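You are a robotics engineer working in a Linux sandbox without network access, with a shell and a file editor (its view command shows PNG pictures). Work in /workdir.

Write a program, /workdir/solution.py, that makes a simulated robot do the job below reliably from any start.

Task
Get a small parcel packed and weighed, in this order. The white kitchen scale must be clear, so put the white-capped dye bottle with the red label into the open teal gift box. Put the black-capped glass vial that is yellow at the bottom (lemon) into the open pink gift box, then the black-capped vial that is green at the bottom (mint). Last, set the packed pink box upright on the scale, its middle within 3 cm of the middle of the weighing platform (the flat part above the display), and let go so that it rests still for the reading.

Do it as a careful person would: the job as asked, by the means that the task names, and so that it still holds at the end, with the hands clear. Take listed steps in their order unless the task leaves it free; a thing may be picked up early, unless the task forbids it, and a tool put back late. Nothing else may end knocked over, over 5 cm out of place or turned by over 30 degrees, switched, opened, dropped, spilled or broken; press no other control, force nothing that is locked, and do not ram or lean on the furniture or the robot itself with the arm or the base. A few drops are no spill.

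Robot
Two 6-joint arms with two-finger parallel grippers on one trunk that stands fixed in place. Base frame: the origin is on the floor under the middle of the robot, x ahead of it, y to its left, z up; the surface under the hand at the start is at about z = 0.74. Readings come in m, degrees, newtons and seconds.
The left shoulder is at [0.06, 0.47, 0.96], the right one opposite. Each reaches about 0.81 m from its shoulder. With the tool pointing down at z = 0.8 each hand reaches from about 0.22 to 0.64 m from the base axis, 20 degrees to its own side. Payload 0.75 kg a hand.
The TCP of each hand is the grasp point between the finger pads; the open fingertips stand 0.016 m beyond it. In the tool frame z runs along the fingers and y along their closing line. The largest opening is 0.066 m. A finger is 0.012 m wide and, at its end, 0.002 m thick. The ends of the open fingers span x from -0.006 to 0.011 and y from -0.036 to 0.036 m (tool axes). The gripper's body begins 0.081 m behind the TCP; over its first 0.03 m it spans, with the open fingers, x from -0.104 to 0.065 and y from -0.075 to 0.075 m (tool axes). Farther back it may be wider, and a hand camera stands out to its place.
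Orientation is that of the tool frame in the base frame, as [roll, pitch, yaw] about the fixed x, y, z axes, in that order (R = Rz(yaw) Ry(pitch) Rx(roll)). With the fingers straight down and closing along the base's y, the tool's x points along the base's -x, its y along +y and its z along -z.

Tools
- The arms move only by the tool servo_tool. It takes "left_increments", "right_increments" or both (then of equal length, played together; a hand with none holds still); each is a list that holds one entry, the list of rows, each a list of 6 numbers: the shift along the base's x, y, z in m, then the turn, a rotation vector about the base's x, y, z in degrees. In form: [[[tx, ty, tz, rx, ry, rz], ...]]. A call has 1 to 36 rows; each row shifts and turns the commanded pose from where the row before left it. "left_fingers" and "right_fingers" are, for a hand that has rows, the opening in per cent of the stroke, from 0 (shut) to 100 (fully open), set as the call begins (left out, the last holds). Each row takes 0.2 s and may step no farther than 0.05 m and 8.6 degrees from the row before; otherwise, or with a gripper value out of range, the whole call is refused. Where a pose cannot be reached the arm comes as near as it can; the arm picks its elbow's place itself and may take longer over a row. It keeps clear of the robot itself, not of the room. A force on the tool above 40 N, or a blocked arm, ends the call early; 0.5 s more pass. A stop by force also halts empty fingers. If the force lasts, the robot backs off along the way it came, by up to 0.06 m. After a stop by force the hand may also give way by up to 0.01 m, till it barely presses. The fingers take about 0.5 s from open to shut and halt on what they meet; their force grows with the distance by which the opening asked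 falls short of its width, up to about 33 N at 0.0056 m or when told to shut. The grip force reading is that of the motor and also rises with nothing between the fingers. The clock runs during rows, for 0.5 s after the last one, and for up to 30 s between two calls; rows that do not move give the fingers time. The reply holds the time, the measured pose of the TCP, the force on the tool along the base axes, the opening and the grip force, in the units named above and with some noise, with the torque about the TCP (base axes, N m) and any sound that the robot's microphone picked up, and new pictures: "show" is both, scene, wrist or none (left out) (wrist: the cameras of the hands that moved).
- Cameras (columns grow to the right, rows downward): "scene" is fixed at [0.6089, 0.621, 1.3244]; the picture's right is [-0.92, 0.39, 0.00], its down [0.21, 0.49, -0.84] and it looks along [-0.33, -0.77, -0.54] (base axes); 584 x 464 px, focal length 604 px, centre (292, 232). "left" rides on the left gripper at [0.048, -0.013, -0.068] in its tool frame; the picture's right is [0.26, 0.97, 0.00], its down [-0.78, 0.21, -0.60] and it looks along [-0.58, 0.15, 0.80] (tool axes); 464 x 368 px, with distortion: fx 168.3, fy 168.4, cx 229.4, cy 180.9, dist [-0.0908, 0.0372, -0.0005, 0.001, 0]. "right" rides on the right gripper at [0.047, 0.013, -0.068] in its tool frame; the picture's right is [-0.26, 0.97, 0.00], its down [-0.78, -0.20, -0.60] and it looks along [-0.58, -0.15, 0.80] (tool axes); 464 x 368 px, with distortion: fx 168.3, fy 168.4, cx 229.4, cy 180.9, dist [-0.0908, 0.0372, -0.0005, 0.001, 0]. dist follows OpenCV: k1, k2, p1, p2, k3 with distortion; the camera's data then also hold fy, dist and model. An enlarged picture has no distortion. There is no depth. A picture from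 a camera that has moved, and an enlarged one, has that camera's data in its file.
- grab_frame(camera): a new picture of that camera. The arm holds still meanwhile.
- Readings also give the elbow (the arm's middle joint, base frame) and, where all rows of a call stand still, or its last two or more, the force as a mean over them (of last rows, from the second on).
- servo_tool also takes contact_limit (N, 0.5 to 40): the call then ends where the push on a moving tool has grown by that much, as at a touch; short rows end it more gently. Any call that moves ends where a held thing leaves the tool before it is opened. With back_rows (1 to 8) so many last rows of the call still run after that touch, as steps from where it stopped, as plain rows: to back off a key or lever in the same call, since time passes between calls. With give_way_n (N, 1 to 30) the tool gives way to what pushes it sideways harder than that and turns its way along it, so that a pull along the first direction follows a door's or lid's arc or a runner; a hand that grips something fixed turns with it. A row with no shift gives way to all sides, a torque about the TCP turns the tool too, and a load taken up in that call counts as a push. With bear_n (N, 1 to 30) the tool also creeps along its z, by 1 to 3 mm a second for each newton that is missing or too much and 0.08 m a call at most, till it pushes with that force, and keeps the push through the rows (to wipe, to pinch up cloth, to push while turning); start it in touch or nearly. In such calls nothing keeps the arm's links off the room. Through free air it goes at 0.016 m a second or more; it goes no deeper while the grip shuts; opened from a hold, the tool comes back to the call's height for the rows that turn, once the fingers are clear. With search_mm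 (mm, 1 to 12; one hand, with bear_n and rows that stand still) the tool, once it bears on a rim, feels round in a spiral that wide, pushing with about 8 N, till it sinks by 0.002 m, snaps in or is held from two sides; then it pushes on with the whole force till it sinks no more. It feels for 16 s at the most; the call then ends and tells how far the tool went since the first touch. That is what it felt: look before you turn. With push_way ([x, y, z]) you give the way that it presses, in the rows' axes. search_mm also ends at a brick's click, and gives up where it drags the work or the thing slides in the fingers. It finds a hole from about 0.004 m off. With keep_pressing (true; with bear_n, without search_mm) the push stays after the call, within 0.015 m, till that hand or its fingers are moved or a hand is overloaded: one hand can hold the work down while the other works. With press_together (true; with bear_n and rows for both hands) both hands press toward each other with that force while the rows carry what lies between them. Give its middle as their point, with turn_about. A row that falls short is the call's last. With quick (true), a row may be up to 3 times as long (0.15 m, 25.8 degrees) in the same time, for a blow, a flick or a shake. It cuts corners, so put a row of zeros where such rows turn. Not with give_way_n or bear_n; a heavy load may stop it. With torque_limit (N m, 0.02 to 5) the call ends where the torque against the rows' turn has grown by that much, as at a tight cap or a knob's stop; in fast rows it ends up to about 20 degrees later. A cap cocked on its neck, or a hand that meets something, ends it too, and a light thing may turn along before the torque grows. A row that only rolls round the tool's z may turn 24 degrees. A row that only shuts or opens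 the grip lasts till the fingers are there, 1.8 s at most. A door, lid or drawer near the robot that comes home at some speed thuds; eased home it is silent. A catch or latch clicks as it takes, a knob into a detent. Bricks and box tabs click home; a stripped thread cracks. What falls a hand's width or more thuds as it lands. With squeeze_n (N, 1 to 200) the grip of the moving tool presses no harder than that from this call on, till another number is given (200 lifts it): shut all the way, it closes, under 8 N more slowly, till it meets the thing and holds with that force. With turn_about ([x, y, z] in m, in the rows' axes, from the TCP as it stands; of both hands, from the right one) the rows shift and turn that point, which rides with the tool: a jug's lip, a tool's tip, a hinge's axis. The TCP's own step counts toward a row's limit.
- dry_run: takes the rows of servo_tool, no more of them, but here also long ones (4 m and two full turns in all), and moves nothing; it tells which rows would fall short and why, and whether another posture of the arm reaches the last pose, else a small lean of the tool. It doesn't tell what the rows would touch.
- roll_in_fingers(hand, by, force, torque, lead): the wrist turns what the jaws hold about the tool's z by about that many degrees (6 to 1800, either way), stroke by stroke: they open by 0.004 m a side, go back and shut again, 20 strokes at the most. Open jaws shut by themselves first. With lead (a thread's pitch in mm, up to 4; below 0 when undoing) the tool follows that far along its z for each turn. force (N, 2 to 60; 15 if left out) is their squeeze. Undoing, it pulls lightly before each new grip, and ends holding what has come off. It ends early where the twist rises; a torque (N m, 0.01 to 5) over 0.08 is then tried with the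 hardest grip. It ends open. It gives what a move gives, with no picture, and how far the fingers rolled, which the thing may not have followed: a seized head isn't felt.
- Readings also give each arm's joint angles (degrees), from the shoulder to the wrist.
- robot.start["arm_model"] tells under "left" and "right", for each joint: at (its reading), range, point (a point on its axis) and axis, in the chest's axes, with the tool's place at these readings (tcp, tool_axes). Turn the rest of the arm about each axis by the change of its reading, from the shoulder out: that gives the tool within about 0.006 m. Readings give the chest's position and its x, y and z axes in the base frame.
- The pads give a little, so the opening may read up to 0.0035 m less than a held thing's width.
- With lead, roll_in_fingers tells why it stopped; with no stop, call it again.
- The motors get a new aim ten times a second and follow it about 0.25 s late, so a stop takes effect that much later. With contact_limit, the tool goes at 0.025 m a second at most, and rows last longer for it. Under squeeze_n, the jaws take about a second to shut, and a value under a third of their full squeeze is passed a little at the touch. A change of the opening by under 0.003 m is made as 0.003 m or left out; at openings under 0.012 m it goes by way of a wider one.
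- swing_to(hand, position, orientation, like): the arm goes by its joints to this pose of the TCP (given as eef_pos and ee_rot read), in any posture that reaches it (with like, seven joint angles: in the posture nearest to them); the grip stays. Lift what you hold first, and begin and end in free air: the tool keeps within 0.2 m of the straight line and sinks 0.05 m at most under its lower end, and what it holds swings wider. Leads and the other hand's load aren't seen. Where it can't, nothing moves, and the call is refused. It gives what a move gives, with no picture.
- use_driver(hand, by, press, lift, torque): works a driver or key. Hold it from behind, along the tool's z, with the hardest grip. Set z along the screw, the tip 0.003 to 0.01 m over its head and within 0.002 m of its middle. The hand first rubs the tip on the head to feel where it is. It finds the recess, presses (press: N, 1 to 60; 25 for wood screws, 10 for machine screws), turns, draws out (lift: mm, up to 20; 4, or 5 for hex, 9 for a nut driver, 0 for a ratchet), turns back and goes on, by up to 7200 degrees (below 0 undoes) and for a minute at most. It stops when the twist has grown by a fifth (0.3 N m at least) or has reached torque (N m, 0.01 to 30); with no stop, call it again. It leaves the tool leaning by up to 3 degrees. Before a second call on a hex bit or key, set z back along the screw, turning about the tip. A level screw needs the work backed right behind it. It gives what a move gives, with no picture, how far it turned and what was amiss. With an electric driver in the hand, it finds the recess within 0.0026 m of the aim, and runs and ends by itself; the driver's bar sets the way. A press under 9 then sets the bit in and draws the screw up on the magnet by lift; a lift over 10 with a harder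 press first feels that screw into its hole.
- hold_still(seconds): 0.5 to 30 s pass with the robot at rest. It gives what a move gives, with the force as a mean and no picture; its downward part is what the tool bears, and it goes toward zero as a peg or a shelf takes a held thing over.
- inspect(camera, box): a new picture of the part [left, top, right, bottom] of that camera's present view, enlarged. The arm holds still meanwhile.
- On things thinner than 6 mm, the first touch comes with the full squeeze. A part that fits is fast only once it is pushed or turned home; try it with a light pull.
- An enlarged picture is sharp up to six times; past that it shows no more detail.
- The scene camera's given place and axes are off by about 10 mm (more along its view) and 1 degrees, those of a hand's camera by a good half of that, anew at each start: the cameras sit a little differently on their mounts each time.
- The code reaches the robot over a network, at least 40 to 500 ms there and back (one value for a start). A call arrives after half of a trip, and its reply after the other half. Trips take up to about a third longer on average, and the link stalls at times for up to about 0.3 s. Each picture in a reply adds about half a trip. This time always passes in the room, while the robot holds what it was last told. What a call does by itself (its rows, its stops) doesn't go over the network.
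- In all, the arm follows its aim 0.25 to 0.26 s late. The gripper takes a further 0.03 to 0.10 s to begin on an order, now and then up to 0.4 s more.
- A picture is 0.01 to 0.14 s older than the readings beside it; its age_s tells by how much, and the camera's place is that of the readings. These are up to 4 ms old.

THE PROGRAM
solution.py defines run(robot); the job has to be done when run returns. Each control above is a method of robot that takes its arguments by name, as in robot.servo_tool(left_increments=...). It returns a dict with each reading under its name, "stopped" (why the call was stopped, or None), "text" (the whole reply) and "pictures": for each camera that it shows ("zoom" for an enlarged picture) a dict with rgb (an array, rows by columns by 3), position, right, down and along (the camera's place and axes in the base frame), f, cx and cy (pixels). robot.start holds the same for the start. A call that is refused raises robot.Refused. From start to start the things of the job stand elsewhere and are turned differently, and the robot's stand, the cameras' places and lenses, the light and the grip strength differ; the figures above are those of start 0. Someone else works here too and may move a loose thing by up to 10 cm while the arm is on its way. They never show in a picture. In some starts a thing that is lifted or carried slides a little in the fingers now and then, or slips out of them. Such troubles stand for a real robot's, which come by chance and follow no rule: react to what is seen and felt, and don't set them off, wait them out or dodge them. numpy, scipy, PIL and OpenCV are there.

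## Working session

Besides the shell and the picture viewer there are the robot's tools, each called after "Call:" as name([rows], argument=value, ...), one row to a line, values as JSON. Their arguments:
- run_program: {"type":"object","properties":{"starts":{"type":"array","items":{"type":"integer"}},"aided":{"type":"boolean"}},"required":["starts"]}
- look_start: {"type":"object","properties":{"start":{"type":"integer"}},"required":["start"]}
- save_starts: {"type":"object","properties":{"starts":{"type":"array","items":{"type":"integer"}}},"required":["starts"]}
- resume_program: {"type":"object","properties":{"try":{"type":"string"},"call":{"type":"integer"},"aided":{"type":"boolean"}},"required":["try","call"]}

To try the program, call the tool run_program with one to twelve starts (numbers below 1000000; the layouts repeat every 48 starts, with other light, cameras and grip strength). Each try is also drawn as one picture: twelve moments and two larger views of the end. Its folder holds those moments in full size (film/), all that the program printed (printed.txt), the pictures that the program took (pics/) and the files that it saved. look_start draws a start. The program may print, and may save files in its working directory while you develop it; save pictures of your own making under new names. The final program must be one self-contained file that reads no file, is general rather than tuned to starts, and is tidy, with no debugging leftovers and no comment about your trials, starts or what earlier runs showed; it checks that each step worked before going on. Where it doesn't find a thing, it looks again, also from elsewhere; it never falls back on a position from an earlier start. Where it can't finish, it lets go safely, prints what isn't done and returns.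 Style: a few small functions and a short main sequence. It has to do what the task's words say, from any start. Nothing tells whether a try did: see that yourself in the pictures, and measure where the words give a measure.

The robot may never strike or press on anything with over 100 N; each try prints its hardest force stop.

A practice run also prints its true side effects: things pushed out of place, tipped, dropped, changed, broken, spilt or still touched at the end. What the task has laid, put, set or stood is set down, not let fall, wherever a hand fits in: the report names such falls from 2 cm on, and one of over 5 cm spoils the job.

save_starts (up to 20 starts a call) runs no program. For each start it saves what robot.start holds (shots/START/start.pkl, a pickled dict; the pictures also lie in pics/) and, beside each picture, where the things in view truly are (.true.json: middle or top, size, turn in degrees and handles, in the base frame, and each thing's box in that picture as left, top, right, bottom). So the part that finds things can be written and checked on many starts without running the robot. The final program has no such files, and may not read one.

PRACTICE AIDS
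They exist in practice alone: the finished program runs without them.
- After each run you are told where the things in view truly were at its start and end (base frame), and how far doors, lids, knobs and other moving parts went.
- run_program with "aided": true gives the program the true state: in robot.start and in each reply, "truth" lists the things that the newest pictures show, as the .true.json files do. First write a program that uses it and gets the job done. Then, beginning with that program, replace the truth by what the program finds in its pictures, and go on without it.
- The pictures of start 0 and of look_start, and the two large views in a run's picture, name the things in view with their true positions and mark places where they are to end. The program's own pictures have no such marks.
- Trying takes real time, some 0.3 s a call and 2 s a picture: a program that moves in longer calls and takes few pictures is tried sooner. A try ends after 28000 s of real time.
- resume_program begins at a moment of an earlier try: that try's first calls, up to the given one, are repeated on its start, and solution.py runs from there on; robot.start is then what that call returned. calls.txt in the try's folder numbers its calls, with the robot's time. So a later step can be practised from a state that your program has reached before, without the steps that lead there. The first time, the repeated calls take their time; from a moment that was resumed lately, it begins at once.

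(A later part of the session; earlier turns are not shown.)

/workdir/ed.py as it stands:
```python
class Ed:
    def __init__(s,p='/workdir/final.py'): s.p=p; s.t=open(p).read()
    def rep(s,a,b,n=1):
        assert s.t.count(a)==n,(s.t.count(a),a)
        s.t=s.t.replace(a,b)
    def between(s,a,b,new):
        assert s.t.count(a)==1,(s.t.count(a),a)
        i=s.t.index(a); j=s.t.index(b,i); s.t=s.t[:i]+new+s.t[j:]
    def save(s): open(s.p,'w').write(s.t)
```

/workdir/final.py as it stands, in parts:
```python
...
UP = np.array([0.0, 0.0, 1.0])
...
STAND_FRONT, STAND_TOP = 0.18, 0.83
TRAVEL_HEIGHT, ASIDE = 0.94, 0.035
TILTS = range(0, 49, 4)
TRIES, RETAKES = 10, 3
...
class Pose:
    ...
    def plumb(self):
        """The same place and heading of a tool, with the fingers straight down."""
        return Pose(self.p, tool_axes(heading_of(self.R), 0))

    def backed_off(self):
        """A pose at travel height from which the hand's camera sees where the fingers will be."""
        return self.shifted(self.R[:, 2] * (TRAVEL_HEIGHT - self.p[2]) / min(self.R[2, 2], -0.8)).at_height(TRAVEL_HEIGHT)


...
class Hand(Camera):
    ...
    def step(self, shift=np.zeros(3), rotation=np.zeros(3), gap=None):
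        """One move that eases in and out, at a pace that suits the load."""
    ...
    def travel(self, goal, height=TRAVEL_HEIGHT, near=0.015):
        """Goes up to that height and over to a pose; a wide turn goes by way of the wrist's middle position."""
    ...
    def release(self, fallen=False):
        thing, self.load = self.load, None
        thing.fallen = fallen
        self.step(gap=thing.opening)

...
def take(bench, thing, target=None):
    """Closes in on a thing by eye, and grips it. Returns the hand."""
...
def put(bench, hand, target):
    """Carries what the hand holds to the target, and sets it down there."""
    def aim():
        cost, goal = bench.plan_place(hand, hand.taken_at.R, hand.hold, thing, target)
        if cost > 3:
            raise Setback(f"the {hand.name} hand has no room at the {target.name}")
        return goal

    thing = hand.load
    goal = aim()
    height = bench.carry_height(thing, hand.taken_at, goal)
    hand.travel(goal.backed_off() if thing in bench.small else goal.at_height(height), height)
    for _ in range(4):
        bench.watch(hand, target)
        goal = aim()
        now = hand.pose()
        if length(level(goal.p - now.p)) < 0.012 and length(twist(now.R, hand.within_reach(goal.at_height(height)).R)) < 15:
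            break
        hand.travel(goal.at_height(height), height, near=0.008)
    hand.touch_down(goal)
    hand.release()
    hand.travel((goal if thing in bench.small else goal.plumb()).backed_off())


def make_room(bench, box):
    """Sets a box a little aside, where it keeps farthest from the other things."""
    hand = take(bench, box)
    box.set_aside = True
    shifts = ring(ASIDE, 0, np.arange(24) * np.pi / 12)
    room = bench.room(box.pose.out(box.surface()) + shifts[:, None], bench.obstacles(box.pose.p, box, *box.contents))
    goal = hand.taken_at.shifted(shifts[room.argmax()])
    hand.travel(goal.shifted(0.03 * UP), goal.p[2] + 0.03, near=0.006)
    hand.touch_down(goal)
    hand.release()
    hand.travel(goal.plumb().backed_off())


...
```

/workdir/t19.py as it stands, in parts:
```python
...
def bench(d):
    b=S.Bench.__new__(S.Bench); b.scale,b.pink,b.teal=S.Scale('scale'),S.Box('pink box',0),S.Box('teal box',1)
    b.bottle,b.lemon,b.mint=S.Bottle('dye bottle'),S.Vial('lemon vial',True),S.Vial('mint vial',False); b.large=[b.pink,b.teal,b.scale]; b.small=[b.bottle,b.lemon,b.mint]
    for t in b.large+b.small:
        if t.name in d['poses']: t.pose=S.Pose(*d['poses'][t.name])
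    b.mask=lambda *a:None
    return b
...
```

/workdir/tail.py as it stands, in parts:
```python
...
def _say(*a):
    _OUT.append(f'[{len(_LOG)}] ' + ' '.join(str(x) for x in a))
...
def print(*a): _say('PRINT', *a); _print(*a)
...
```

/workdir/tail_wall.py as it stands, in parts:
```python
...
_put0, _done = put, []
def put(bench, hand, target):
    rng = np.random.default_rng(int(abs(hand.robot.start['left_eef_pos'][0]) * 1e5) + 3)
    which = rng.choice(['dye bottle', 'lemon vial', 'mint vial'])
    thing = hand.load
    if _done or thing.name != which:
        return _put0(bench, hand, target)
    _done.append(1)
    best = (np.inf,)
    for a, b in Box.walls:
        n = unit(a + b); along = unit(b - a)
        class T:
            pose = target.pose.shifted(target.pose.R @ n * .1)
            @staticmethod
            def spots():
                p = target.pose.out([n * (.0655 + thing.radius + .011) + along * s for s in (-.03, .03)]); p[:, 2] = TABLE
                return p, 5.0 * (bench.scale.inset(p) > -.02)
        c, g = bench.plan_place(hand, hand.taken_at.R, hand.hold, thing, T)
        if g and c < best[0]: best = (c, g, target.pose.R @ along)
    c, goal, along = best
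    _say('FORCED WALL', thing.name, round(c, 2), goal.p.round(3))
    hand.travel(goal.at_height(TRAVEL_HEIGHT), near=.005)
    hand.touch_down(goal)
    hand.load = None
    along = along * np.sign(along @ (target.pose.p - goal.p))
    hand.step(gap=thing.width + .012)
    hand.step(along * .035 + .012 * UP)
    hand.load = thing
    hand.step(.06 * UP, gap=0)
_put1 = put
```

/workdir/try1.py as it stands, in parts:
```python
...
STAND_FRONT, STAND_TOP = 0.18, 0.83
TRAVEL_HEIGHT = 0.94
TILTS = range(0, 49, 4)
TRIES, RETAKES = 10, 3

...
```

```bash
cd /workdir && awk -F'[][]' '$2>=109 && $2<=124' runs/030_start154/dev.txt | grep -v -E ' fit |CARRY' | cut -c1-150; echo; awk -F'[][]' '$2>=111 && $2<=125' runs/030_start152/dev.txt | grep -v -E ' fit |CARRY' | cut -c1-150; cat > t63.py <<'E'
import glob,re,numpy as np
for f in sorted(glob.glob('runs/*/dev.txt')):
    for l in open(f):
        m=re.match(r'\[(\d+)\] TRUTH moved (pink box|teal box|scale) (\[.*?\]) -> (\[.*?\])',l)
        if m:
            a,b=np.array(eval(m[3])),np.array(eval(m[4]))
            if np.hypot(*(a-b)[:2])>.015 and abs(a[2]-b[2])<.002: print(f[5:-8],l.strip()[:110])
E
python t63.py
```

```text
[109] SPOT left lemon vial m0.98 s1.00 [0.481 0.019 0.736] [ 1. -2. -2.]
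[109] PLAN lemon vial left head-84 tilt24 1.4s
[110]   mv l [ 26.1 -66.9 -14.7] 24d  -> [481.8  19.  941.4] F [-19.  17.  -4.] gap 0.0438 t151 
[111] TRUTH moved pink box [0.371, -0.052, 0.788] -> [0.311, -0.05, 0.788] [0.74, 0.837] 0
[111]   mv l [ -1.1  -0.3 -79.2] 5d  -> [479.5  17.9 866.3] F [ 2. -1.  4.] gap 0.0438 t152 
[112] TRUTH moved pink box [0.311, -0.05, 0.788] -> [0.291, -0.05, 0.788] [0.74, 0.837] 0
[112] SPOT left lemon vial m0.99 s1.00 [0.479 0.018 0.735] [-1. -2. -4.]
[113]   mv l [ -0.4   0.9 -40.7] 1d  -> [478.   18.8 826.4] F [ 4. -4.  5.] gap 0.0438 t154 
[114] SPOT left lemon vial m0.98 s1.00 [0.478 0.016 0.734] [-1. -3. -4.]
[115]   mv l [  0.6  -1.5 -31.1] 0d  -> [478.6  18.2 793. ] F [ 5. -4.  4.] gap 0.0438 t156 
[116]   mv l [0. 0. 0.] 0d 0.0 -> [477.6  18.4 790.7] F [ 4. -4.  4.] gap 0.0196 t157 
[116] GRIP lemon vial 0.0196 [0.8 0.9 6.2]
[116] PLACE lemon vial 0.29 [ 0.362 -0.042  0.798] head-84
[117]   mv l [  0.    0.  176.3] 4d  -> [479.4  15.3 940.9] F [ 0. -0. -9.] gap 0.0196 t159 
[118]   mv l [-123.8    4.9   -1.9] 2d  -> [358.3  21.  950.6] F [ 13. -15.   1.] gap 0.0196 t162 
[119]  search pink box 0.12 [0.52, 0.39, 0.18, 0.15] 0.1s
[119] SPOT left pink box m0.92 s0.66 [ 0.292 -0.047  0.737] [ 1.  3. -2.]
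[119] PLACE lemon vial 0.30 [ 0.284 -0.046  0.799] head-84
[120]   mv l [-74.4 -67.3 -11.6] 1d  -> [282.5 -45.2 953.7] F [-8. 17. -4.] gap 0.0196 t164 
[121] SPOT left pink box m1.00 s0.55 [ 0.294 -0.05   0.74 ] [2. 1. 0.]
[121] PLACE lemon vial 0.26 [ 0.285 -0.04   0.801] head-84
[122]   mv l [   2.3    4.7 -138.6] 1d  -> [282.7 -42.  821.5] F [ 1. -3.  5.] gap 0.0196 t167 
[123]   mv l [ 2.1  1.5 -8.4] 1d  -> [283.3 -39.5 811.7] F [-1.  2.  5.] gap 0.0196 t168 
[124]   mv l [ 0.  0. -3.] 0d  -> [284.1 -39.8 808.6] F [-0. -1.  5.] gap 0.0196 t169 

[111] SPOT right pink box m0.92 s0.61 [ 0.312 -0.077  0.744] [ 3. -1.  5.]
[111] PLAN pink box right head22 tilt0 0.0s
[112]   mv r [ -0.9   2.1 -52.2] 2d  -> [ 342.9 -136.3  906.7] F [3. 3. 7.] gap 0.0337 t153 
[113] SPOT right pink box m0.91 s0.46 [ 0.313 -0.078  0.744] [ 4. -3.  4.]
[114]   mv r [ -2.9  -2.4 -40.9] 1d  -> [ 338.6 -138.6  866.1] F [3. 4. 6.] gap 0.0337 t155 
[116] SPOT scene pink box m0.96 s0.29 [ 0.309 -0.073  0.737] [-1.  4. -2.]
[117]   mv r [  1.4  -0.1 -30.3] 0d  -> [ 340.1 -138.7  835.1] F [4. 3. 5.] gap 0.0337 t157 
[118]   mv r [0. 0. 0.] 0d 0.0 -> [ 339.6 -138.6  833.5] F [4. 6. 7.] gap 0.0021 t158 
[118] GRIP pink box 0.0021 [ 2.7 -0.2  7.7]
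[119]   mv r [ 0.  0. 58.] 0d  -> [ 335.3 -143.8  871.7] F [-2. -4. -2.] gap 0.0 t162 stopped in row 9 (right hand): the held thing left the tool; the
[120]   mv r [0. 0. 0.] 0d 51.515151515151516 -> [ 335.3 -143.9  871.8] F [-2. -3. -2.] gap 0.034 t163 
[120] PRINT Trying again: the pink box has slipped out
[121]   mv r [ 0.   0.  94.8] 0d  -> [ 335.1 -143.5  952.5] F [ -0.  -2. -10.] gap 0.034 t165 
[122]   mv r [-157.3   58.1  -13.9] 18d  -> [179.9 -84.  946. ] F [ 4. 18.  0.] gap 0.034 t167 
[123] SPOT right pink box m0.86 s0.80 [ 0.312 -0.094  0.74 ] [ 5. -7.  1.]
[124]  search mint vial 0.12 [0.33, 0.3, 0.27, 0.25] 0.1s
026_start124 [218] TRUTH moved pink box [0.317, -0.127, 0.923] -> [0.339, -0.08, 0.924] [0.867, 0.981] 6
026_start124 [285] TRUTH moved pink box [0.239, -0.131, 0.966] -> [0.235, -0.002, 0.966] [0.908, 1.023] 7
026_start124 [307] TRUTH moved pink box [0.236, -0.001, 0.964] -> [0.428, -0.186, 0.963] [0.907, 1.02] 7
027_start133 [57] TRUTH moved teal box [0.533, 0.172, 0.788] -> [0.584, 0.169, 0.788] [0.74, 0.837] 0
030_start154 [111] TRUTH moved pink box [0.371, -0.052, 0.788] -> [0.311, -0.05, 0.788] [0.74, 0.837] 0
030_start154 [112] TRUTH moved pink box [0.311, -0.05, 0.788] -> [0.291, -0.05, 0.788] [0.74, 0.837] 0
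```

```bash
cd /workdir && python - <<'E'
from ed import Ed
e=Ed()
e.rep('''    hand = take(bench, box)
    box.set_aside = True
''','''    hand = take(bench, box)
''')
e.rep('''    hand.release()
    hand.travel(goal.plumb().backed_off())
''','''    hand.release()
    box.set_aside = True
    hand.travel(goal.plumb().backed_off())
''')
e.save()
e=Ed('/workdir/tail_wall.py')
e.rep('''    hand.step(along * .035 + .012 * UP)
    hand.load = thing
    hand.step(.06 * UP, gap=0)
''','''    hand.step(along * (.045 if 'vial' in which else .06) + .006 * UP)
    hand.step(.08 * UP)
    hand.load = thing
    hand.step(gap=0)
''')
e.save()
E
cat final.py tail.py tail_wall.py > solution.py && python -m py_compile solution.py
```

```text
(no output)
```

Call:
run_program(starts=[146,152,153,154,155,157,158,159], aided=true)

```text
start 146: the program ran to its end; ended at 240 s after 182 calls; force stops 0; side effects: none; picture: runs/031_start146/film.png
truly, at the start (base frame, m): red dye bottle middle [0.358, 0.15, 0.792], turned -90.0 degrees; gift box middle [0.538, 0.247, 0.788], turned 1.0 degrees; lemon scent vial middle [0.48, 0.02, 0.768], turned -90.0 degrees; gift box middle [0.292, -0.126, 0.788], turned 102.0 degrees; mint scent vial middle [0.42, -0.23, 0.768], turned -90.0 degrees; kitchen scale pan top [0.358, 0.15, 0.758], turned -90.0 degrees; red dye lid middle [0.358, 0.15, 0.833], turned to -0.0 degrees (shut 0.0, open 165.0); bottle cap middle [0.358, 0.15, 0.823], turned -90.0 degrees; vial cap middle [0.42, -0.23, 0.793], turned -90.0 degrees; kitchen scale middle [0.34, 0.15, 0.749], turned -90.0 degrees; kitchen scale tare button middle [0.254, 0.095, 0.759], slid to -0.0 (shut 0.0, open 0.002); vial cap middle [0.48, 0.02, 0.793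], turned -90.0 degrees; spare cup middle [0.53, -0.26, 0.763], turned -90.0 degrees; stir stick middle [0.59, -0.14, 0.741], turned 70.0 degrees
truly, at the end (base frame, m): red dye bottle middle [0.523, 0.242, 0.778], turned -65.0 degrees; gift box middle [0.538, 0.247, 0.788], turned 1.0 degrees; lemon scent vial middle [0.352, 0.138, 0.79], turned -65.0 degrees; gift box middle [0.358, 0.136, 0.806], turned 169.0 degrees; mint scent vial middle [0.382, 0.119, 0.79], turned 52.0 degrees; kitchen scale pan top [0.358, 0.15, 0.758], turned -90.0 degrees; vial cap middle [0.352, 0.138, 0.815], turned -65.0 degrees; kitchen scale middle [0.34, 0.15, 0.749], turned -90.0 degrees; vial cap middle [0.382, 0.119, 0.815], turned 52.0 degrees; kitchen scale tare button middle [0.254, 0.095, 0.759], slid to -0.0 (shut 0.0, open 0.002); red dye lid middle [0.523, 0.242, 0.819], turned to -0.0 degrees (shut 0.0, open 165.0); measuring jug middle [0.515, -0.525, 0.812], turned -90.0 degrees; bottle cap middle [0.523, 0.242, 0.809], turned -65.0 degrees; spare cup middle [0.515, -0.36, 0.763], turned -90.0 degrees; spare cup middle [0.53, -0.26, 0.763], turned -90.0 degrees
truly, parts that move: red dye lid turns from 0 (shut) to 165 (open) degrees: -0 at the start, -0 to 1 on the way, -0 at the end; kitchen scale tare button slides from 0 (shut) to 2 (open) mm: -0 at the start, -0 to -0 on the way, -0 at the end; mould lid turns from 0 (shut) to 172 (open) degrees: -0 at the start, -0 to -0 on the way, -0 at the end
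The parcel is packed and stands on the scale.

start 152: the program ran to its end; ended at 277 s after 231 calls; force stops 0; side effects: none; picture: runs/031_start152/film.png
truly, at the start (base frame, m): red dye bottle middle [0.308, 0.15, 0.792], turned -90.0 degrees; gift box middle [0.519, 0.247, 0.788], turned -38.0 degrees; lemon scent vial middle [0.43, 0.02, 0.768], turned -90.0 degrees; gift box middle [0.309, -0.076, 0.788], turned 113.0 degrees; mint scent vial middle [0.37, -0.23, 0.768], turned -90.0 degrees; kitchen scale pan top [0.308, 0.15, 0.758], turned -90.0 degrees; red dye lid middle [0.308, 0.15, 0.833], turned to -0.0 degrees (shut 0.0, open 165.0); bottle cap middle [0.308, 0.15, 0.823], turned -90.0 degrees; vial cap middle [0.43, 0.02, 0.793], turned -90.0 degrees; vial cap middle [0.37, -0.23, 0.793], turned -90.0 degrees; kitchen scale tare button middle [0.204, 0.095, 0.759], slid to -0.0 (shut 0.0, open 0.002); kitchen scale middle [0.29, 0.15, 0.749], turned -90.0 degrees; spare cup middle [0.48, -0.26, 0.763], turned -90.0 degrees; stir stick middle [0.54, -0.14, 0.741], turned 70.0 degrees
truly, at the end (base frame, m): red dye bottle middle [0.505, 0.254, 0.778], turned -80.0 degrees; gift box middle [0.519, 0.247, 0.788], turned -38.0 degrees; lemon scent vial middle [0.346, -0.064, 0.772], turned -110.0 degrees; gift box middle [0.351, -0.071, 0.788], turned 113.0 degrees; mint scent vial middle [0.214, -0.094, 0.75], turned -164.0 degrees; kitchen scale pan top [0.308, 0.15, 0.758], turned -90.0 degrees; measuring jug middle [0.465, -0.525, 0.812], turned -90.0 degrees; spare cup middle [0.465, -0.36, 0.763], turned -90.0 degrees; kitchen scale middle [0.29, 0.15, 0.749], turned -90.0 degrees; red dye lid middle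 [0.504, 0.254, 0.819], turned to -0.0 degrees (shut 0.0, open 165.0); bottle cap middle [0.505, 0.254, 0.809], turned -80.0 degrees; spare cup middle [0.48, -0.26, 0.763], turned -90.0 degrees; kitchen scale tare button middle [0.204, 0.095, 0.759], slid to -0.0 (shut 0.0, open 0.002); vial cap middle [0.207, -0.07, 0.749], turned -164.0 degrees; vial cap middle [0.346, -0.064, 0.797], turned -110.0 degrees
truly, parts that move: red dye lid turns from 0 (shut) to 165 (open) degrees: -0 at the start, -0 to -0 on the way, -0 at the end; kitchen scale tare button slides from 0 (shut) to 2 (open) mm: -0 at the start, -0 to -0 on the way, -0 at the end; mould lid turns from 0 (shut) to 172 (open) degrees: -0 at the start, -0 to -0 on the way, -0 at the end
Trying again: the mint vial has slipped out
Trying again: there's no way in sight to move the mint vial
Trying again: there's no way in sight to move the mint vial
Trying again: there's no way in sight to move the mint vial
Trying again: there's no way in sight to move the mint vial
Trying again: there's no way in sight to move the mint vial
Trying again: there's no way in sight to move the mint vial
Trying again: there's no way in sight to move the mint vial
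Trying again: there's no way in sight to move the mint vial
Stopped, as the mint vial doesn't get to the pink box. Not done: mint vial to pink box; pink box to scale

start 153: the program ran to its end; ended at 240 s after 201 calls; force stops 0; side effects: none; picture: runs/031_start153/film.png
truly, at the start (base frame, m): red dye bottle middle [0.358, 0.15, 0.792], turned -90.0 degrees; gift box middle [0.636, 0.146, 0.788], turned 1.0 degrees; lemon scent vial middle [0.48, 0.02, 0.768], turned -90.0 degrees; gift box middle [0.344, -0.058, 0.788], turned 141.0 degrees; mint scent vial middle [0.42, -0.23, 0.768], turned -90.0 degrees; kitchen scale pan top [0.358, 0.15, 0.758], turned -90.0 degrees; red dye lid middle [0.358, 0.15, 0.833], turned to -0.0 degrees (shut 0.0, open 165.0); bottle cap middle [0.358, 0.15, 0.823], turned -90.0 degrees; kitchen scale middle [0.34, 0.15, 0.749], turned -90.0 degrees; vial cap middle [0.42, -0.23, 0.793], turned -90.0 degrees; kitchen scale tare button middle [0.254, 0.095, 0.759], slid to -0.0 (shut 0.0, open 0.002); vial cap middle [0.48, 0.02, 0.793], turned -90.0 degrees; spare cup middle [0.53, -0.26, 0.763], turned -90.0 degrees; stir stick middle [0.59, -0.14, 0.741], turned 70.0 degrees; spare cup middle [0.515, -0.36, 0.763], turned -90.0 degrees
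truly, at the end (base frame, m): red dye bottle middle [0.634, 0.152, 0.778], turned -107.0 degrees; gift box middle [0.638, 0.147, 0.788], turned 1.0 degrees; lemon scent vial middle [0.387, 0.163, 0.772], turned 78.0 degrees; gift box middle [0.352, 0.154, 0.806], turned 170.0 degrees; mint scent vial middle [0.351, 0.131, 0.79], turned -50.0 degrees; kitchen scale pan top [0.358, 0.15, 0.758], turned -90.0 degrees; vial cap middle [0.351, 0.131, 0.815], turned -50.0 degrees; vial cap middle [0.363, 0.17, 0.771], turned 78.0 degrees; kitchen scale middle [0.34, 0.15, 0.749], turned -90.0 degrees; kitchen scale tare button middle [0.254, 0.095, 0.759], slid to -0.0 (shut 0.0, open 0.002); measuring jug middle [0.515, -0.525, 0.812], turned -90.0 degrees; spare cup middle [0.515, -0.36, 0.763], turned -90.0 degrees; spare cup middle [0.53, -0.26, 0.763], turned -90.0 degrees
truly, parts that move: red dye lid turns from 0 (shut) to 165 (open) degrees: -0 at the start, -0 to 0.1 on the way, -0 at the end; kitchen scale tare button slides from 0 (shut) to 2 (open) mm: -0 at the start, -0 to -0 on the way, -0 at the end; mould lid turns from 0 (shut) to 172 (open) degrees: -0 at the start, -0 to -0 on the way, -0 at the end
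Trying again: the dye bottle has slipped out
Trying again: the lemon vial has slipped out
The parcel is packed and stands on the scale.

start 154: the program ran to its end; ended at 242 s after 188 calls; force stops 0; side effects: none; picture: runs/031_start154/film.png
truly, at the start (base frame, m): red dye bottle middle [0.358, 0.15, 0.792], turned -90.0 degrees; gift box middle [0.681, 0.149, 0.788], turned 173.0 degrees; lemon scent vial middle [0.48, 0.02, 0.768], turned -90.0 degrees; gift box middle [0.371, -0.052, 0.788], turned 96.0 degrees; mint scent vial middle [0.42, -0.23, 0.768], turned -90.0 degrees; kitchen scale pan top [0.358, 0.15, 0.758], turned -90.0 degrees; red dye lid middle [0.358, 0.15, 0.833], turned to -0.0 degrees (shut 0.0, open 165.0); bottle cap middle [0.358, 0.15, 0.823], turned -90.0 degrees; kitchen scale middle [0.34, 0.15, 0.749], turned -90.0 degrees; kitchen scale tare button middle [0.254, 0.095, 0.759], slid to -0.0 (shut 0.0, open 0.002); vial cap middle [0.42, -0.23, 0.793], turned -90.0 degrees; vial cap middle [0.48, 0.02, 0.793], turned -90.0 degrees
truly, at the end (base frame, m): red dye bottle middle [0.685, 0.158, 0.778], turned 6.0 degrees; gift box middle [0.681, 0.152, 0.788], turned 171.0 degrees; lemon scent vial middle [0.362, 0.161, 0.79], turned -92.0 degrees; gift box middle [0.358, 0.15, 0.806], turned 98.0 degrees; mint scent vial middle [0.355, 0.126, 0.79], turned -28.0 degrees; kitchen scale pan top [0.358, 0.15, 0.758], turned -90.0 degrees; vial cap middle [0.362, 0.161, 0.815], turned -92.0 degrees; vial cap middle [0.355, 0.126, 0.815], turned -28.0 degrees; kitchen scale middle [0.34, 0.15, 0.749], turned -90.0 degrees; kitchen scale tare button middle [0.254, 0.095, 0.759], slid to -0.0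 (shut 0.0, open 0.002); measuring jug middle [0.515, -0.525, 0.812], turned -90.0 degrees; spare cup middle [0.515, -0.36, 0.763], turned -90.0 degrees; spare cup middle [0.53, -0.26, 0.763], turned -90.0 degrees
truly, parts that move: red dye lid turns from 0 (shut) to 165 (open) degrees: -0 at the start, -0 to -0 on the way, -0 at the end; kitchen scale tare button slides from 0 (shut) to 2 (open) mm: -0 at the start, -0 to -0 on the way, -0 at the end; mould lid turns from 0 (shut) to 172 (open) degrees: -0 at the start, -0 to -0 on the way, -0 at the end
Trying again: the dye bottle has slipped out
The parcel is packed and stands on the scale.

start 155: the program ran to its end; ended at 210 s after 169 calls; force stops 1, the hardest at 46 N; side effects: none; picture: runs/031_start155/film.png
truly, at the start (base frame, m): red dye bottle middle [0.408, 0.1, 0.792], turned -90.0 degrees; gift box middle [0.626, 0.156, 0.788], turned 57.0 degrees; lemon scent vial middle [0.53, -0.03, 0.768], turned -90.0 degrees; gift box middle [0.371, -0.11, 0.788], turned -71.0 degrees; mint scent vial middle [0.47, -0.28, 0.768], turned -90.0 degrees; kitchen scale pan top [0.408, 0.1, 0.758], turned -90.0 degrees; red dye lid middle [0.408, 0.1, 0.833], turned to -0.0 degrees (shut 0.0, open 165.0); bottle cap middle [0.408, 0.1, 0.823], turned -90.0 degrees; vial cap middle [0.47, -0.28, 0.793], turned -90.0 degrees; kitchen scale tare button middle [0.304, 0.045, 0.759], slid to -0.0 (shut 0.0, open 0.002); kitchen scale middle [0.39, 0.1, 0.749], turned -90.0 degrees; vial cap middle [0.53, -0.03, 0.793], turned -90.0 degrees; spare cup middle [0.58, -0.31, 0.763], turned -90.0 degrees; stir stick middle [0.64, -0.19, 0.741], turned 70.0 degrees
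truly, at the end (base frame, m): red dye bottle middle [0.613, 0.158, 0.778], turned -49.0 degrees; gift box middle [0.626, 0.156, 0.788], turned 56.0 degrees; lemon scent vial middle [0.419, 0.124, 0.79], turned -81.0 degrees; gift box middle [0.412, 0.09, 0.806], turned -11.0 degrees; mint scent vial middle [0.409, 0.074, 0.79], turned 15.0 degrees; kitchen scale pan top [0.408, 0.1, 0.758], turned -90.0 degrees; vial cap middle [0.419, 0.124, 0.815], turned -81.0 degrees; vial cap middle [0.409, 0.074, 0.815], turned 15.0 degrees; kitchen scale middle [0.39, 0.1, 0.749], turned -90.0 degrees; kitchen scale tare button middle [0.304, 0.045, 0.759], slid to -0.0 (shut 0.0, open 0.002); spare cup middle [0.565, -0.41, 0.763], turned -90.0 degrees
truly, parts that move: red dye lid turns from 0 (shut) to 165 (open) degrees: -0 at the start, -0 to -0 on the way, -0 at the end; kitchen scale tare button slides from 0 (shut) to 2 (open) mm: -0 at the start, -0 to -0 on the way, -0 at the end; mould lid turns from 0 (shut) to 172 (open) degrees: -0 at the start, -0 to -0 on the way, -0 at the end
Trying again: the right hand was stopped: stopped in row 7 (right hand): the force on the tool passed its limit at 46 N (the readings are from after the stop); the commanded pose is now the measured one
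The parcel is packed and stands on the scale.

start 157: the program ran to its end; ended at 263 s after 227 calls; force stops 0; side effects: none; picture: runs/031_start157/film.png
truly, at the start (base frame, m): red dye bottle middle [0.358, 0.15, 0.792], turned -90.0 degrees; gift box middle [0.546, 0.195, 0.788], turned -107.0 degrees; lemon scent vial middle [0.48, 0.02, 0.768], turned -90.0 degrees; gift box middle [0.311, -0.058, 0.788], turned 134.0 degrees; mint scent vial middle [0.42, -0.23, 0.768], turned -90.0 degrees; kitchen scale pan top [0.358, 0.15, 0.758], turned -90.0 degrees; red dye lid middle [0.358, 0.15, 0.833], turned to -0.0 degrees (shut 0.0, open 165.0); bottle cap middle [0.358, 0.15, 0.823], turned -90.0 degrees; vial cap middle [0.42, -0.23, 0.793], turned -90.0 degrees; kitchen scale middle [0.34, 0.15, 0.749], turned -90.0 degrees; vial cap middle [0.48, 0.02, 0.793], turned -90.0 degrees; kitchen scale tare button middle [0.254, 0.095, 0.759], slid to -0.0 (shut 0.0, open 0.002); spare cup middle [0.53, -0.26, 0.763], turned -90.0 degrees; stir stick middle [0.59, -0.14, 0.741], turned 70.0 degrees; spare cup middle [0.515, -0.36, 0.763], turned -90.0 degrees
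truly, at the end (base frame, m): red dye bottle middle [0.52, 0.201, 0.778], turned -62.0 degrees; gift box middle [0.546, 0.195, 0.788], turned -107.0 degrees; lemon scent vial middle [0.371, 0.15, 0.772], turned -79.0 degrees; gift box middle [0.362, 0.146, 0.806], turned 94.0 degrees; mint scent vial middle [0.344, 0.181, 0.79], turned -38.0 degrees; kitchen scale pan top [0.358, 0.15, 0.758], turned -90.0 degrees; vial cap middle [0.344, 0.181, 0.815], turned -38.0 degrees; vial cap middle [0.346, 0.145, 0.771], turned -79.0 degrees; kitchen scale middle [0.34, 0.15, 0.749], turned -90.0 degrees; measuring jug middle [0.515, -0.525, 0.812], turned -90.0 degrees; kitchen scale tare button middle [0.254, 0.095, 0.759], slid to -0.0 (shut 0.0, open 0.002); spare cup middle [0.515, -0.36, 0.763], turned -90.0 degrees; red dye lid middle [0.519, 0.201, 0.819], turned to -0.0 degrees (shut 0.0, open 165.0); bottle cap middle [0.52, 0.201, 0.809], turned -62.0 degrees; spare cup middle [0.53, -0.26, 0.763], turned -90.0 degrees
truly, parts that move: red dye lid turns from 0 (shut) to 165 (open) degrees: -0 at the start, -0 to -0 on the way, -0 at the end; kitchen scale tare button slides from 0 (shut) to 2 (open) mm: -0 at the start, -0 to -0 on the way, -0 at the end; mould lid turns from 0 (shut) to 172 (open) degrees: -0 at the start, -0 to -0 on the way, -0 at the end
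Trying again: the lemon vial has slipped out
The parcel is packed and stands on the scale.

start 158: the program ran to its end; ended at 297 s after 201 calls; force stops 0; side effects: none; picture: runs/031_start158/film.png
truly, at the start (base frame, m): red dye bottle middle [0.358, 0.15, 0.792], turned -90.0 degrees; gift box middle [0.56, 0.241, 0.788], turned 128.0 degrees; lemon scent vial middle [0.48, 0.02, 0.768], turned -90.0 degrees; gift box middle [0.312, -0.077, 0.788], turned 8.0 degrees; mint scent vial middle [0.42, -0.23, 0.768], turned -90.0 degrees; kitchen scale pan top [0.358, 0.15, 0.758], turned -90.0 degrees; red dye lid middle [0.358, 0.15, 0.833], turned to -0.0 degrees (shut 0.0, open 165.0); bottle cap middle [0.358, 0.15, 0.823], turned -90.0 degrees; kitchen scale middle [0.34, 0.15, 0.749], turned -90.0 degrees; kitchen scale tare button middle [0.254, 0.095, 0.759], slid to -0.0 (shut 0.0, open 0.002); vial cap middle [0.42, -0.23, 0.793], turned -90.0 degrees; vial cap middle [0.48, 0.02, 0.793], turned -90.0 degrees; spare cup middle [0.53, -0.26, 0.763], turned -90.0 degrees; stir stick middle [0.59, -0.14, 0.741], turned 70.0 degrees; spare cup middle [0.515, -0.36, 0.763], turned -90.0 degrees
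truly, at the end (base frame, m): red dye bottle middle [0.548, 0.256, 0.778], turned -90.0 degrees; gift box middle [0.56, 0.241, 0.788], turned 128.0 degrees; lemon scent vial middle [0.349, 0.148, 0.79], turned -115.0 degrees; gift box middle [0.359, 0.144, 0.806], turned -1.0 degrees; mint scent vial middle [0.393, 0.175, 0.772], turned -45.0 degrees; kitchen scale pan top [0.358, 0.15, 0.758], turned -90.0 degrees; vial cap middle [0.349, 0.148, 0.815], turned -115.0 degrees; vial cap middle [0.41, 0.193, 0.771], turned -45.0 degrees; kitchen scale middle [0.34, 0.15, 0.749], turned -90.0 degrees; kitchen scale tare button middle [0.254, 0.095, 0.759], slid to -0.0 (shut 0.0, open 0.002); measuring jug middle [0.515, -0.525, 0.812], turned -90.0 degrees; spare cup middle [0.515, -0.36, 0.763], turned -90.0 degrees; red dye lid middle [0.547, 0.256, 0.819], turned to -0.0 degrees (shut 0.0, open 165.0); bottle cap middle [0.548, 0.256, 0.809], turned -90.0 degrees; spare cup middle [0.53, -0.26, 0.763], turned -90.0 degrees
truly, parts that move: red dye lid turns from 0 (shut) to 165 (open) degrees: -0 at the start, -0 to 0.1 on the way, -0 at the end; kitchen scale tare button slides from 0 (shut) to 2 (open) mm: -0 at the start, -0 to -0 on the way, -0 at the end; mould lid turns from 0 (shut) to 172 (open) degrees: -0 at the start, -0 to -0 on the way, -0 at the end
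Trying again: the mint vial has slipped out
The parcel is packed and stands on the scale.

start 159: the program ran to its end; ended at 321 s after 294 calls; force stops 0; side effects: none; picture: runs/031_start159/film.png
truly, at the start (base frame, m): red dye bottle middle [0.408, 0.15, 0.792], turned -90.0 degrees; gift box middle [0.61, 0.274, 0.788], turned 60.0 degrees; lemon scent vial middle [0.53, 0.02, 0.768], turned -90.0 degrees; gift box middle [0.382, -0.048, 0.788], turned 122.0 degrees; mint scent vial middle [0.47, -0.23, 0.768], turned -90.0 degrees; kitchen scale pan top [0.408, 0.15, 0.758], turned -90.0 degrees; red dye lid middle [0.408, 0.15, 0.833], turned to -0.0 degrees (shut 0.0, open 165.0); bottle cap middle [0.408, 0.15, 0.823], turned -90.0 degrees; kitchen scale middle [0.39, 0.15, 0.749], turned -90.0 degrees; vial cap middle [0.47, -0.23, 0.793], turned -90.0 degrees; kitchen scale tare button middle [0.304, 0.095, 0.759], slid to -0.0 (shut 0.0, open 0.002); vial cap middle [0.53, 0.02, 0.793], turned -90.0 degrees; spare cup middle [0.58, -0.26, 0.763], turned -90.0 degrees; stir stick middle [0.64, -0.14, 0.741], turned 70.0 degrees; spare cup middle [0.565, -0.36, 0.763], turned -90.0 degrees
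truly, at the end (base frame, m): red dye bottle middle [0.598, 0.285, 0.778], turned -81.0 degrees; gift box middle [0.61, 0.274, 0.788], turned 60.0 degrees; lemon scent vial middle [0.405, 0.169, 0.772], turned 141.0 degrees; gift box middle [0.413, 0.175, 0.806], turned 172.0 degrees; mint scent vial middle [0.383, 0.212, 0.772], turned -145.0 degrees; kitchen scale pan top [0.406, 0.167, 0.758], turned -95.0 degrees; vial cap middle [0.369, 0.232, 0.771], turned -145.0 degrees; kitchen scale tare button middle [0.297, 0.121, 0.759], slid to -0.0 (shut 0.0, open 0.002); vial cap middle [0.389, 0.15, 0.771], turned 141.0 degrees; kitchen scale middle [0.388, 0.168, 0.749], turned -95.0 degrees; measuring jug middle [0.565, -0.525, 0.812], turned -90.0 degrees; red dye lid middle [0.598, 0.285, 0.819], turned to -0.0 degrees (shut 0.0, open 165.0)
truly, parts that move: red dye lid turns from 0 (shut) to 165 (open) degrees: -0 at the start, -0 to -0 on the way, -0 at the end; kitchen scale tare button slides from 0 (shut) to 2 (open) mm: -0 at the start, -0 to -0 on the way, -0 at the end; mould lid turns from 0 (shut) to 172 (open) degrees: -0 at the start, -0 to -0 on the way, -0 at the end
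Trying again: the lemon vial has slipped out
Trying again: there's no way in sight to move the lemon vial
Trying again: the lemon vial isn't where it was
The parcel is packed and stands on the scale.
```

```bash
cd /workdir && for s in 146 152 153 154 155 157 158 159; do echo == $s; grep -E 'FORCED|PRINT|GRIP|TOUCH|PLAN|TRUTH moved' runs/031_start$s/dev.txt | grep -v 'no way' | cut -c1-112 | awk '/FORCED/{f=1} f' | head -$([ $s = 159 ] && echo 34 || echo 13); done
```

```text
== 146
[24] FORCED WALL dye bottle 0.53 [0.508 0.154 0.813]
[33] TOUCH dye bottle [1.4 0.3 3.5]
[35] TRUTH moved dye bottle [0.508, 0.156, 0.774] -> [0.559, 0.157, 0.774] [0.74, 0.808] 0
[47] TOUCH dye bottle [ 0.6 -0.2  2.9]
[51] PLAN dye bottle left head-24 tilt12 1.1s
[55] PLAN dye bottle left head-24 tilt8 0.9s
[63] GRIP dye bottle 0.0221 [3.1 0.3 8.3]
[73] TOUCH dye bottle [ 2.3 -0.1  4.8]
[78] PLAN lemon vial left head-60 tilt28 2.5s
[82] PLAN lemon vial left head-36 tilt28 1.3s
[90] GRIP lemon vial 0.0172 [ 4.9 -1.3  7.3]
[106] TOUCH lemon vial [ 0.   1.3 -2. ]
[111] PLAN mint vial right head36 tilt0 1.5s
== 152
[81] FORCED WALL mint vial 1.41 [ 0.241 -0.131  0.8  ]
[90] TOUCH mint vial [-0.4  1.   0.7]
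[92] TRUTH moved mint vial [0.233, -0.124, 0.768] -> [0.222, -0.091, 0.75] [0.737, 0.764] 91
[93] TRUTH moved mint vial [0.222, -0.091, 0.75] -> [0.214, -0.094, 0.75] [0.736, 0.764] 91
[95] PRINT Trying again: the mint vial has slipped out
[107] PLAN pink box right head21 tilt0 0.1s
[110] PLAN pink box right head22 tilt0 0.0s
[117] GRIP pink box 0.0021 [2.2 0.6 8.3]
[132] TOUCH pink box [6.  3.9 1.2]
[133] TRUTH moved pink box [0.351, -0.072, 0.79] -> [0.351, -0.071, 0.788] [0.74, 0.837] 0
[231] PRINT Stopped, as the mint vial doesn't get to the pink box. Not done: mint vial to pink box; pink box to 
== 153
[24] FORCED WALL dye bottle 0.43 [0.543 0.098 0.814]
[35] TOUCH dye bottle [1.7 1.9 0.3]
[37] TRUTH moved dye bottle [0.55, 0.103, 0.774] -> [0.557, 0.159, 0.776] [0.738, 0.815] 24
[37] TRUTH moved teal box [0.636, 0.146, 0.788] -> [0.638, 0.147, 0.789] [0.74, 0.837] 0
[38] TRUTH moved dye bottle [0.557, 0.159, 0.776] -> [0.555, 0.144, 0.774] [0.74, 0.808] 0
[40] PRINT Trying again: the dye bottle has slipped out
[43] PLAN dye bottle left head0 tilt32 0.8s
[47] PLAN dye bottle left head0 tilt32 0.8s
[54] GRIP dye bottle 0.022 [ 4.5 -1.9  8.6]
[67] TOUCH dye bottle [1.8 0.1 1.3]
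[72] PLAN lemon vial left head-48 tilt20 1.5s
[76] PLAN lemon vial left head-48 tilt24 1.1s
[84] GRIP lemon vial 0.0191 [ 2.5  0.6 10. ]
== 154
[24] FORCED WALL dye bottle 0.94 [0.595 0.128 0.816]
[36] TOUCH dye bottle [ 1.6 -0.9  4.1]
[38] TRUTH moved dye bottle [0.598, 0.132, 0.774] -> [0.598, 0.188, 0.776] [0.737, 0.816] 20
[39] TRUTH moved dye bottle [0.598, 0.188, 0.776] -> [0.594, 0.178, 0.774] [0.74, 0.809] 1
[41] PRINT Trying again: the dye bottle has slipped out
[65] PLAN dye bottle left head0 tilt40 0.6s
[69] PLAN dye bottle left head0 tilt36 0.5s
[76] GRIP dye bottle 0.0233 [ 3.3 -1.8  9.2]
[92] TOUCH dye bottle [ 2.3 -0.6 -1.2]
[93] TRUTH moved dye bottle [0.685, 0.157, 0.779] -> [0.686, 0.155, 0.778] [0.744, 0.812] 0
[94] TRUTH moved dye bottle [0.686, 0.155, 0.778] -> [0.685, 0.158, 0.778] [0.744, 0.812] 0
[94] TRUTH moved teal box [0.682, 0.149, 0.788] -> [0.681, 0.152, 0.788] [0.74, 0.837] 0
[97] PLAN lemon vial left head-60 tilt24 1.2s
== 155
[86] FORCED WALL mint vial 2.02 [ 0.297 -0.105  0.798]
[89] PRINT Trying again: the right hand was stopped: stopped in row 7 (right hand): the force on the tool passed
[97] TOUCH mint vial [1.6 0.3 8.2]
[98] TRUTH moved mint vial [0.469, -0.282, 0.768] -> [0.466, -0.284, 0.768] [0.74, 0.795] 0
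[101] PLAN mint vial right head60 tilt0 1.2s
[105] PLAN mint vial right head-12 tilt0 0.9s
[112] GRIP mint vial 0.0169 [4.  0.2 9. ]
[125] TOUCH mint vial [-1.3  0.4 -3.3]
[129] PLAN pink box left head-75 tilt32 0.2s
[136] PLAN pink box left head-67 tilt32 0.0s
[144] GRIP pink box 0.0021 [1.6 0.4 8.3]
[165] TOUCH pink box [ 2.9 -3.6  1.6]
[166] TRUTH moved lemon vial [0.418, 0.124, 0.793] -> [0.419, 0.124, 0.79] [0.762, 0.817] 0
== 157
[54] FORCED WALL lemon vial 0.48 [0.274 0.017 0.799]
[65] TOUCH lemon vial [ 2.5 -4.3 -1.5]
[66] TRUTH moved lemon vial [0.272, 0.012, 0.768] -> [0.274, 0.01, 0.768] [0.74, 0.795] 0
[67] TRUTH moved lemon vial [0.274, 0.01, 0.768] -> [0.25, -0.015, 0.768] [0.737, 0.8] 32
[67] TRUTH moved pink box [0.313, -0.06, 0.788] -> [0.313, -0.062, 0.788] [0.74, 0.837] 0
[68] TRUTH moved lemon vial [0.25, -0.015, 0.768] -> [0.226, -0.018, 0.75] [0.736, 0.764] 91
[70] PRINT Trying again: the lemon vial has slipped out
[77] PLAN pink box right head47 tilt8 0.1s
[82] PLAN pink box right head39 tilt8 0.0s
[90] GRIP pink box 0.002 [3.2 0.6 7.4]
[111] TOUCH pink box [ 5.9  3.9 -1.1]
[116] PLAN lemon vial right head15 tilt14 5.7s
[120] PLAN lemon vial right head13 tilt14 3.6s
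== 158
[83] FORCED WALL mint vial 0.54 [ 0.292 -0.175  0.802]
[94] TOUCH mint vial [-1.9  0.5 -4.9]
[96] TRUTH moved mint vial [0.289, -0.177, 0.768] -> [0.323, -0.173, 0.752] [0.739, 0.765] 90
[97] TRUTH moved mint vial [0.323, -0.173, 0.752] -> [0.323, -0.174, 0.75] [0.736, 0.764] 91
[99] PRINT Trying again: the mint vial has slipped out
[107] PLAN pink box right head-265 tilt0 0.1s
[110] PLAN pink box right head-264 tilt0 0.0s
[117] TRUTH moved lemon vial [0.303, -0.074, 0.772] -> [0.3, -0.075, 0.772] [0.744, 0.8] 1
[117] TRUTH moved pink box [0.312, -0.077, 0.788] -> [0.31, -0.077, 0.789] [0.74, 0.838] 1
[117] GRIP pink box 0.002 [ 2.6 -0.1  7. ]
[130] TOUCH pink box [1.5 5.7 6.7]
[133] PLAN mint vial right head-8 tilt27 19.9s
[138] PLAN mint vial right head-6 tilt27 18.7s
== 159
[56] FORCED WALL lemon vial 0.87 [0.31  0.012 0.802]
[67] TOUCH lemon vial [ 1.2 -2.  -0.8]
[69] TRUTH moved lemon vial [0.316, 0.02, 0.768] -> [0.347, 0.041, 0.751] [0.736, 0.766] 92
[72] PRINT Trying again: the lemon vial has slipped out
[79] PLAN lemon vial left head-72 tilt20 0.8s
[91] PLAN pink box right head31 tilt8 0.1s
[96] PLAN pink box right head30 tilt8 0.0s
[103] TRUTH moved pink box [0.382, -0.048, 0.788] -> [0.384, -0.05, 0.789] [0.74, 0.837] 0
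[103] GRIP pink box 0.0021 [3.3 0.3 9.7]
[125] TOUCH pink box [ 4.8  4.1 -0.3]
[131] PLAN lemon vial right head48 tilt27 5.1s
[136] PLAN lemon vial right head29 tilt25 3.1s
[142] PRINT Trying again: the lemon vial isn't where it was
[147] PLAN lemon vial left head-132 tilt20 5.5s
[153] PLAN lemon vial left head-131 tilt14 6.4s
[160] TRUTH moved lemon vial [0.346, 0.042, 0.75] -> [0.344, 0.049, 0.751] [0.737, 0.765] 94
[160] TRUTH moved scale [0.39, 0.15, 0.749] -> [0.389, 0.164, 0.749] [0.74, 0.758] 0
[160] GRIP lemon vial 0.0195 [ 1.  -0.4 12.9]
[161] TRUTH moved scale [0.389, 0.164, 0.749] -> [0.388, 0.168, 0.749] [0.74, 0.758] 0
[177] TOUCH lemon vial [  1.2   2.4 -11. ]
[178] TRUTH moved lemon vial [0.388, -0.064, 0.772] -> [0.396, -0.077, 0.754] [0.74, 0.768] 91
[179] TRUTH moved lemon vial [0.396, -0.077, 0.754] -> [0.396, -0.075, 0.754] [0.74, 0.768] 91
[179] TRUTH moved pink box [0.399, -0.079, 0.788] -> [0.398, -0.076, 0.788] [0.74, 0.837] 0
[229] PLAN mint vial right head36 tilt12 1.8s
[235] PLAN mint vial right head24 tilt12 1.5s
[242] GRIP mint vial 0.0166 [ 2.3 -0.8  9.5]
[257] TOUCH mint vial [ 1.4 -0.3 -1.8]
[262] PLAN pink box left head-60 tilt32 0.1s
[269] PLAN pink box left head-59 tilt32 0.1s
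[277] TRUTH moved pink box [0.398, -0.076, 0.788] -> [0.401, -0.074, 0.788] [0.74, 0.837] 0
[277] GRIP pink box 0.0021 [ 2.  -1.7  8.4]
[290] TOUCH pink box [ 3.4 -1.2 16.7]
[291] TRUTH moved mint vial [0.38, 0.218, 0.788] -> [0.383, 0.212, 0.772] [0.758, 0.786] 91
[294] PRINT The parcel is packed and stands on the scale.
```

```bash
cd /workdir && python - <<'E'
from ed import Ed
e=Ed()
e.rep('TRAVEL_HEIGHT, ASIDE = 0.94, 0.035\n','TRAVEL_HEIGHT = 0.94\nASIDE = 0.032\n')
e.save()
e=Ed('/workdir/tail_wall.py')
e.rep("rng.choice(['dye bottle', 'lemon vial', 'mint vial'])","rng.choice(['dye bottle', 'dye bottle', 'lemon vial'])")
e.rep("    _done.append(1)\n","    _done.append(1)\n    target = bench.teal\n")
e.rep("thing.width + .012","(thing.width + .012 if 'vial' in which else .062)")
e.rep("(.045 if 'vial' in which else .06) + .006 * UP","(.045 if 'vial' in which else .07) + .004 * UP")
e.rep("    c, goal, along = best\n","    c, goal, along = best\n    if c > 1.6: _say('FORCED none', c); return _put0(bench, hand, bench.teal if 'dye' in which else bench.pink)\n")
e.save()
E
cat final.py tail.py tail_wall.py > solution.py && python -m py_compile solution.py
```

```text
(no output)
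```

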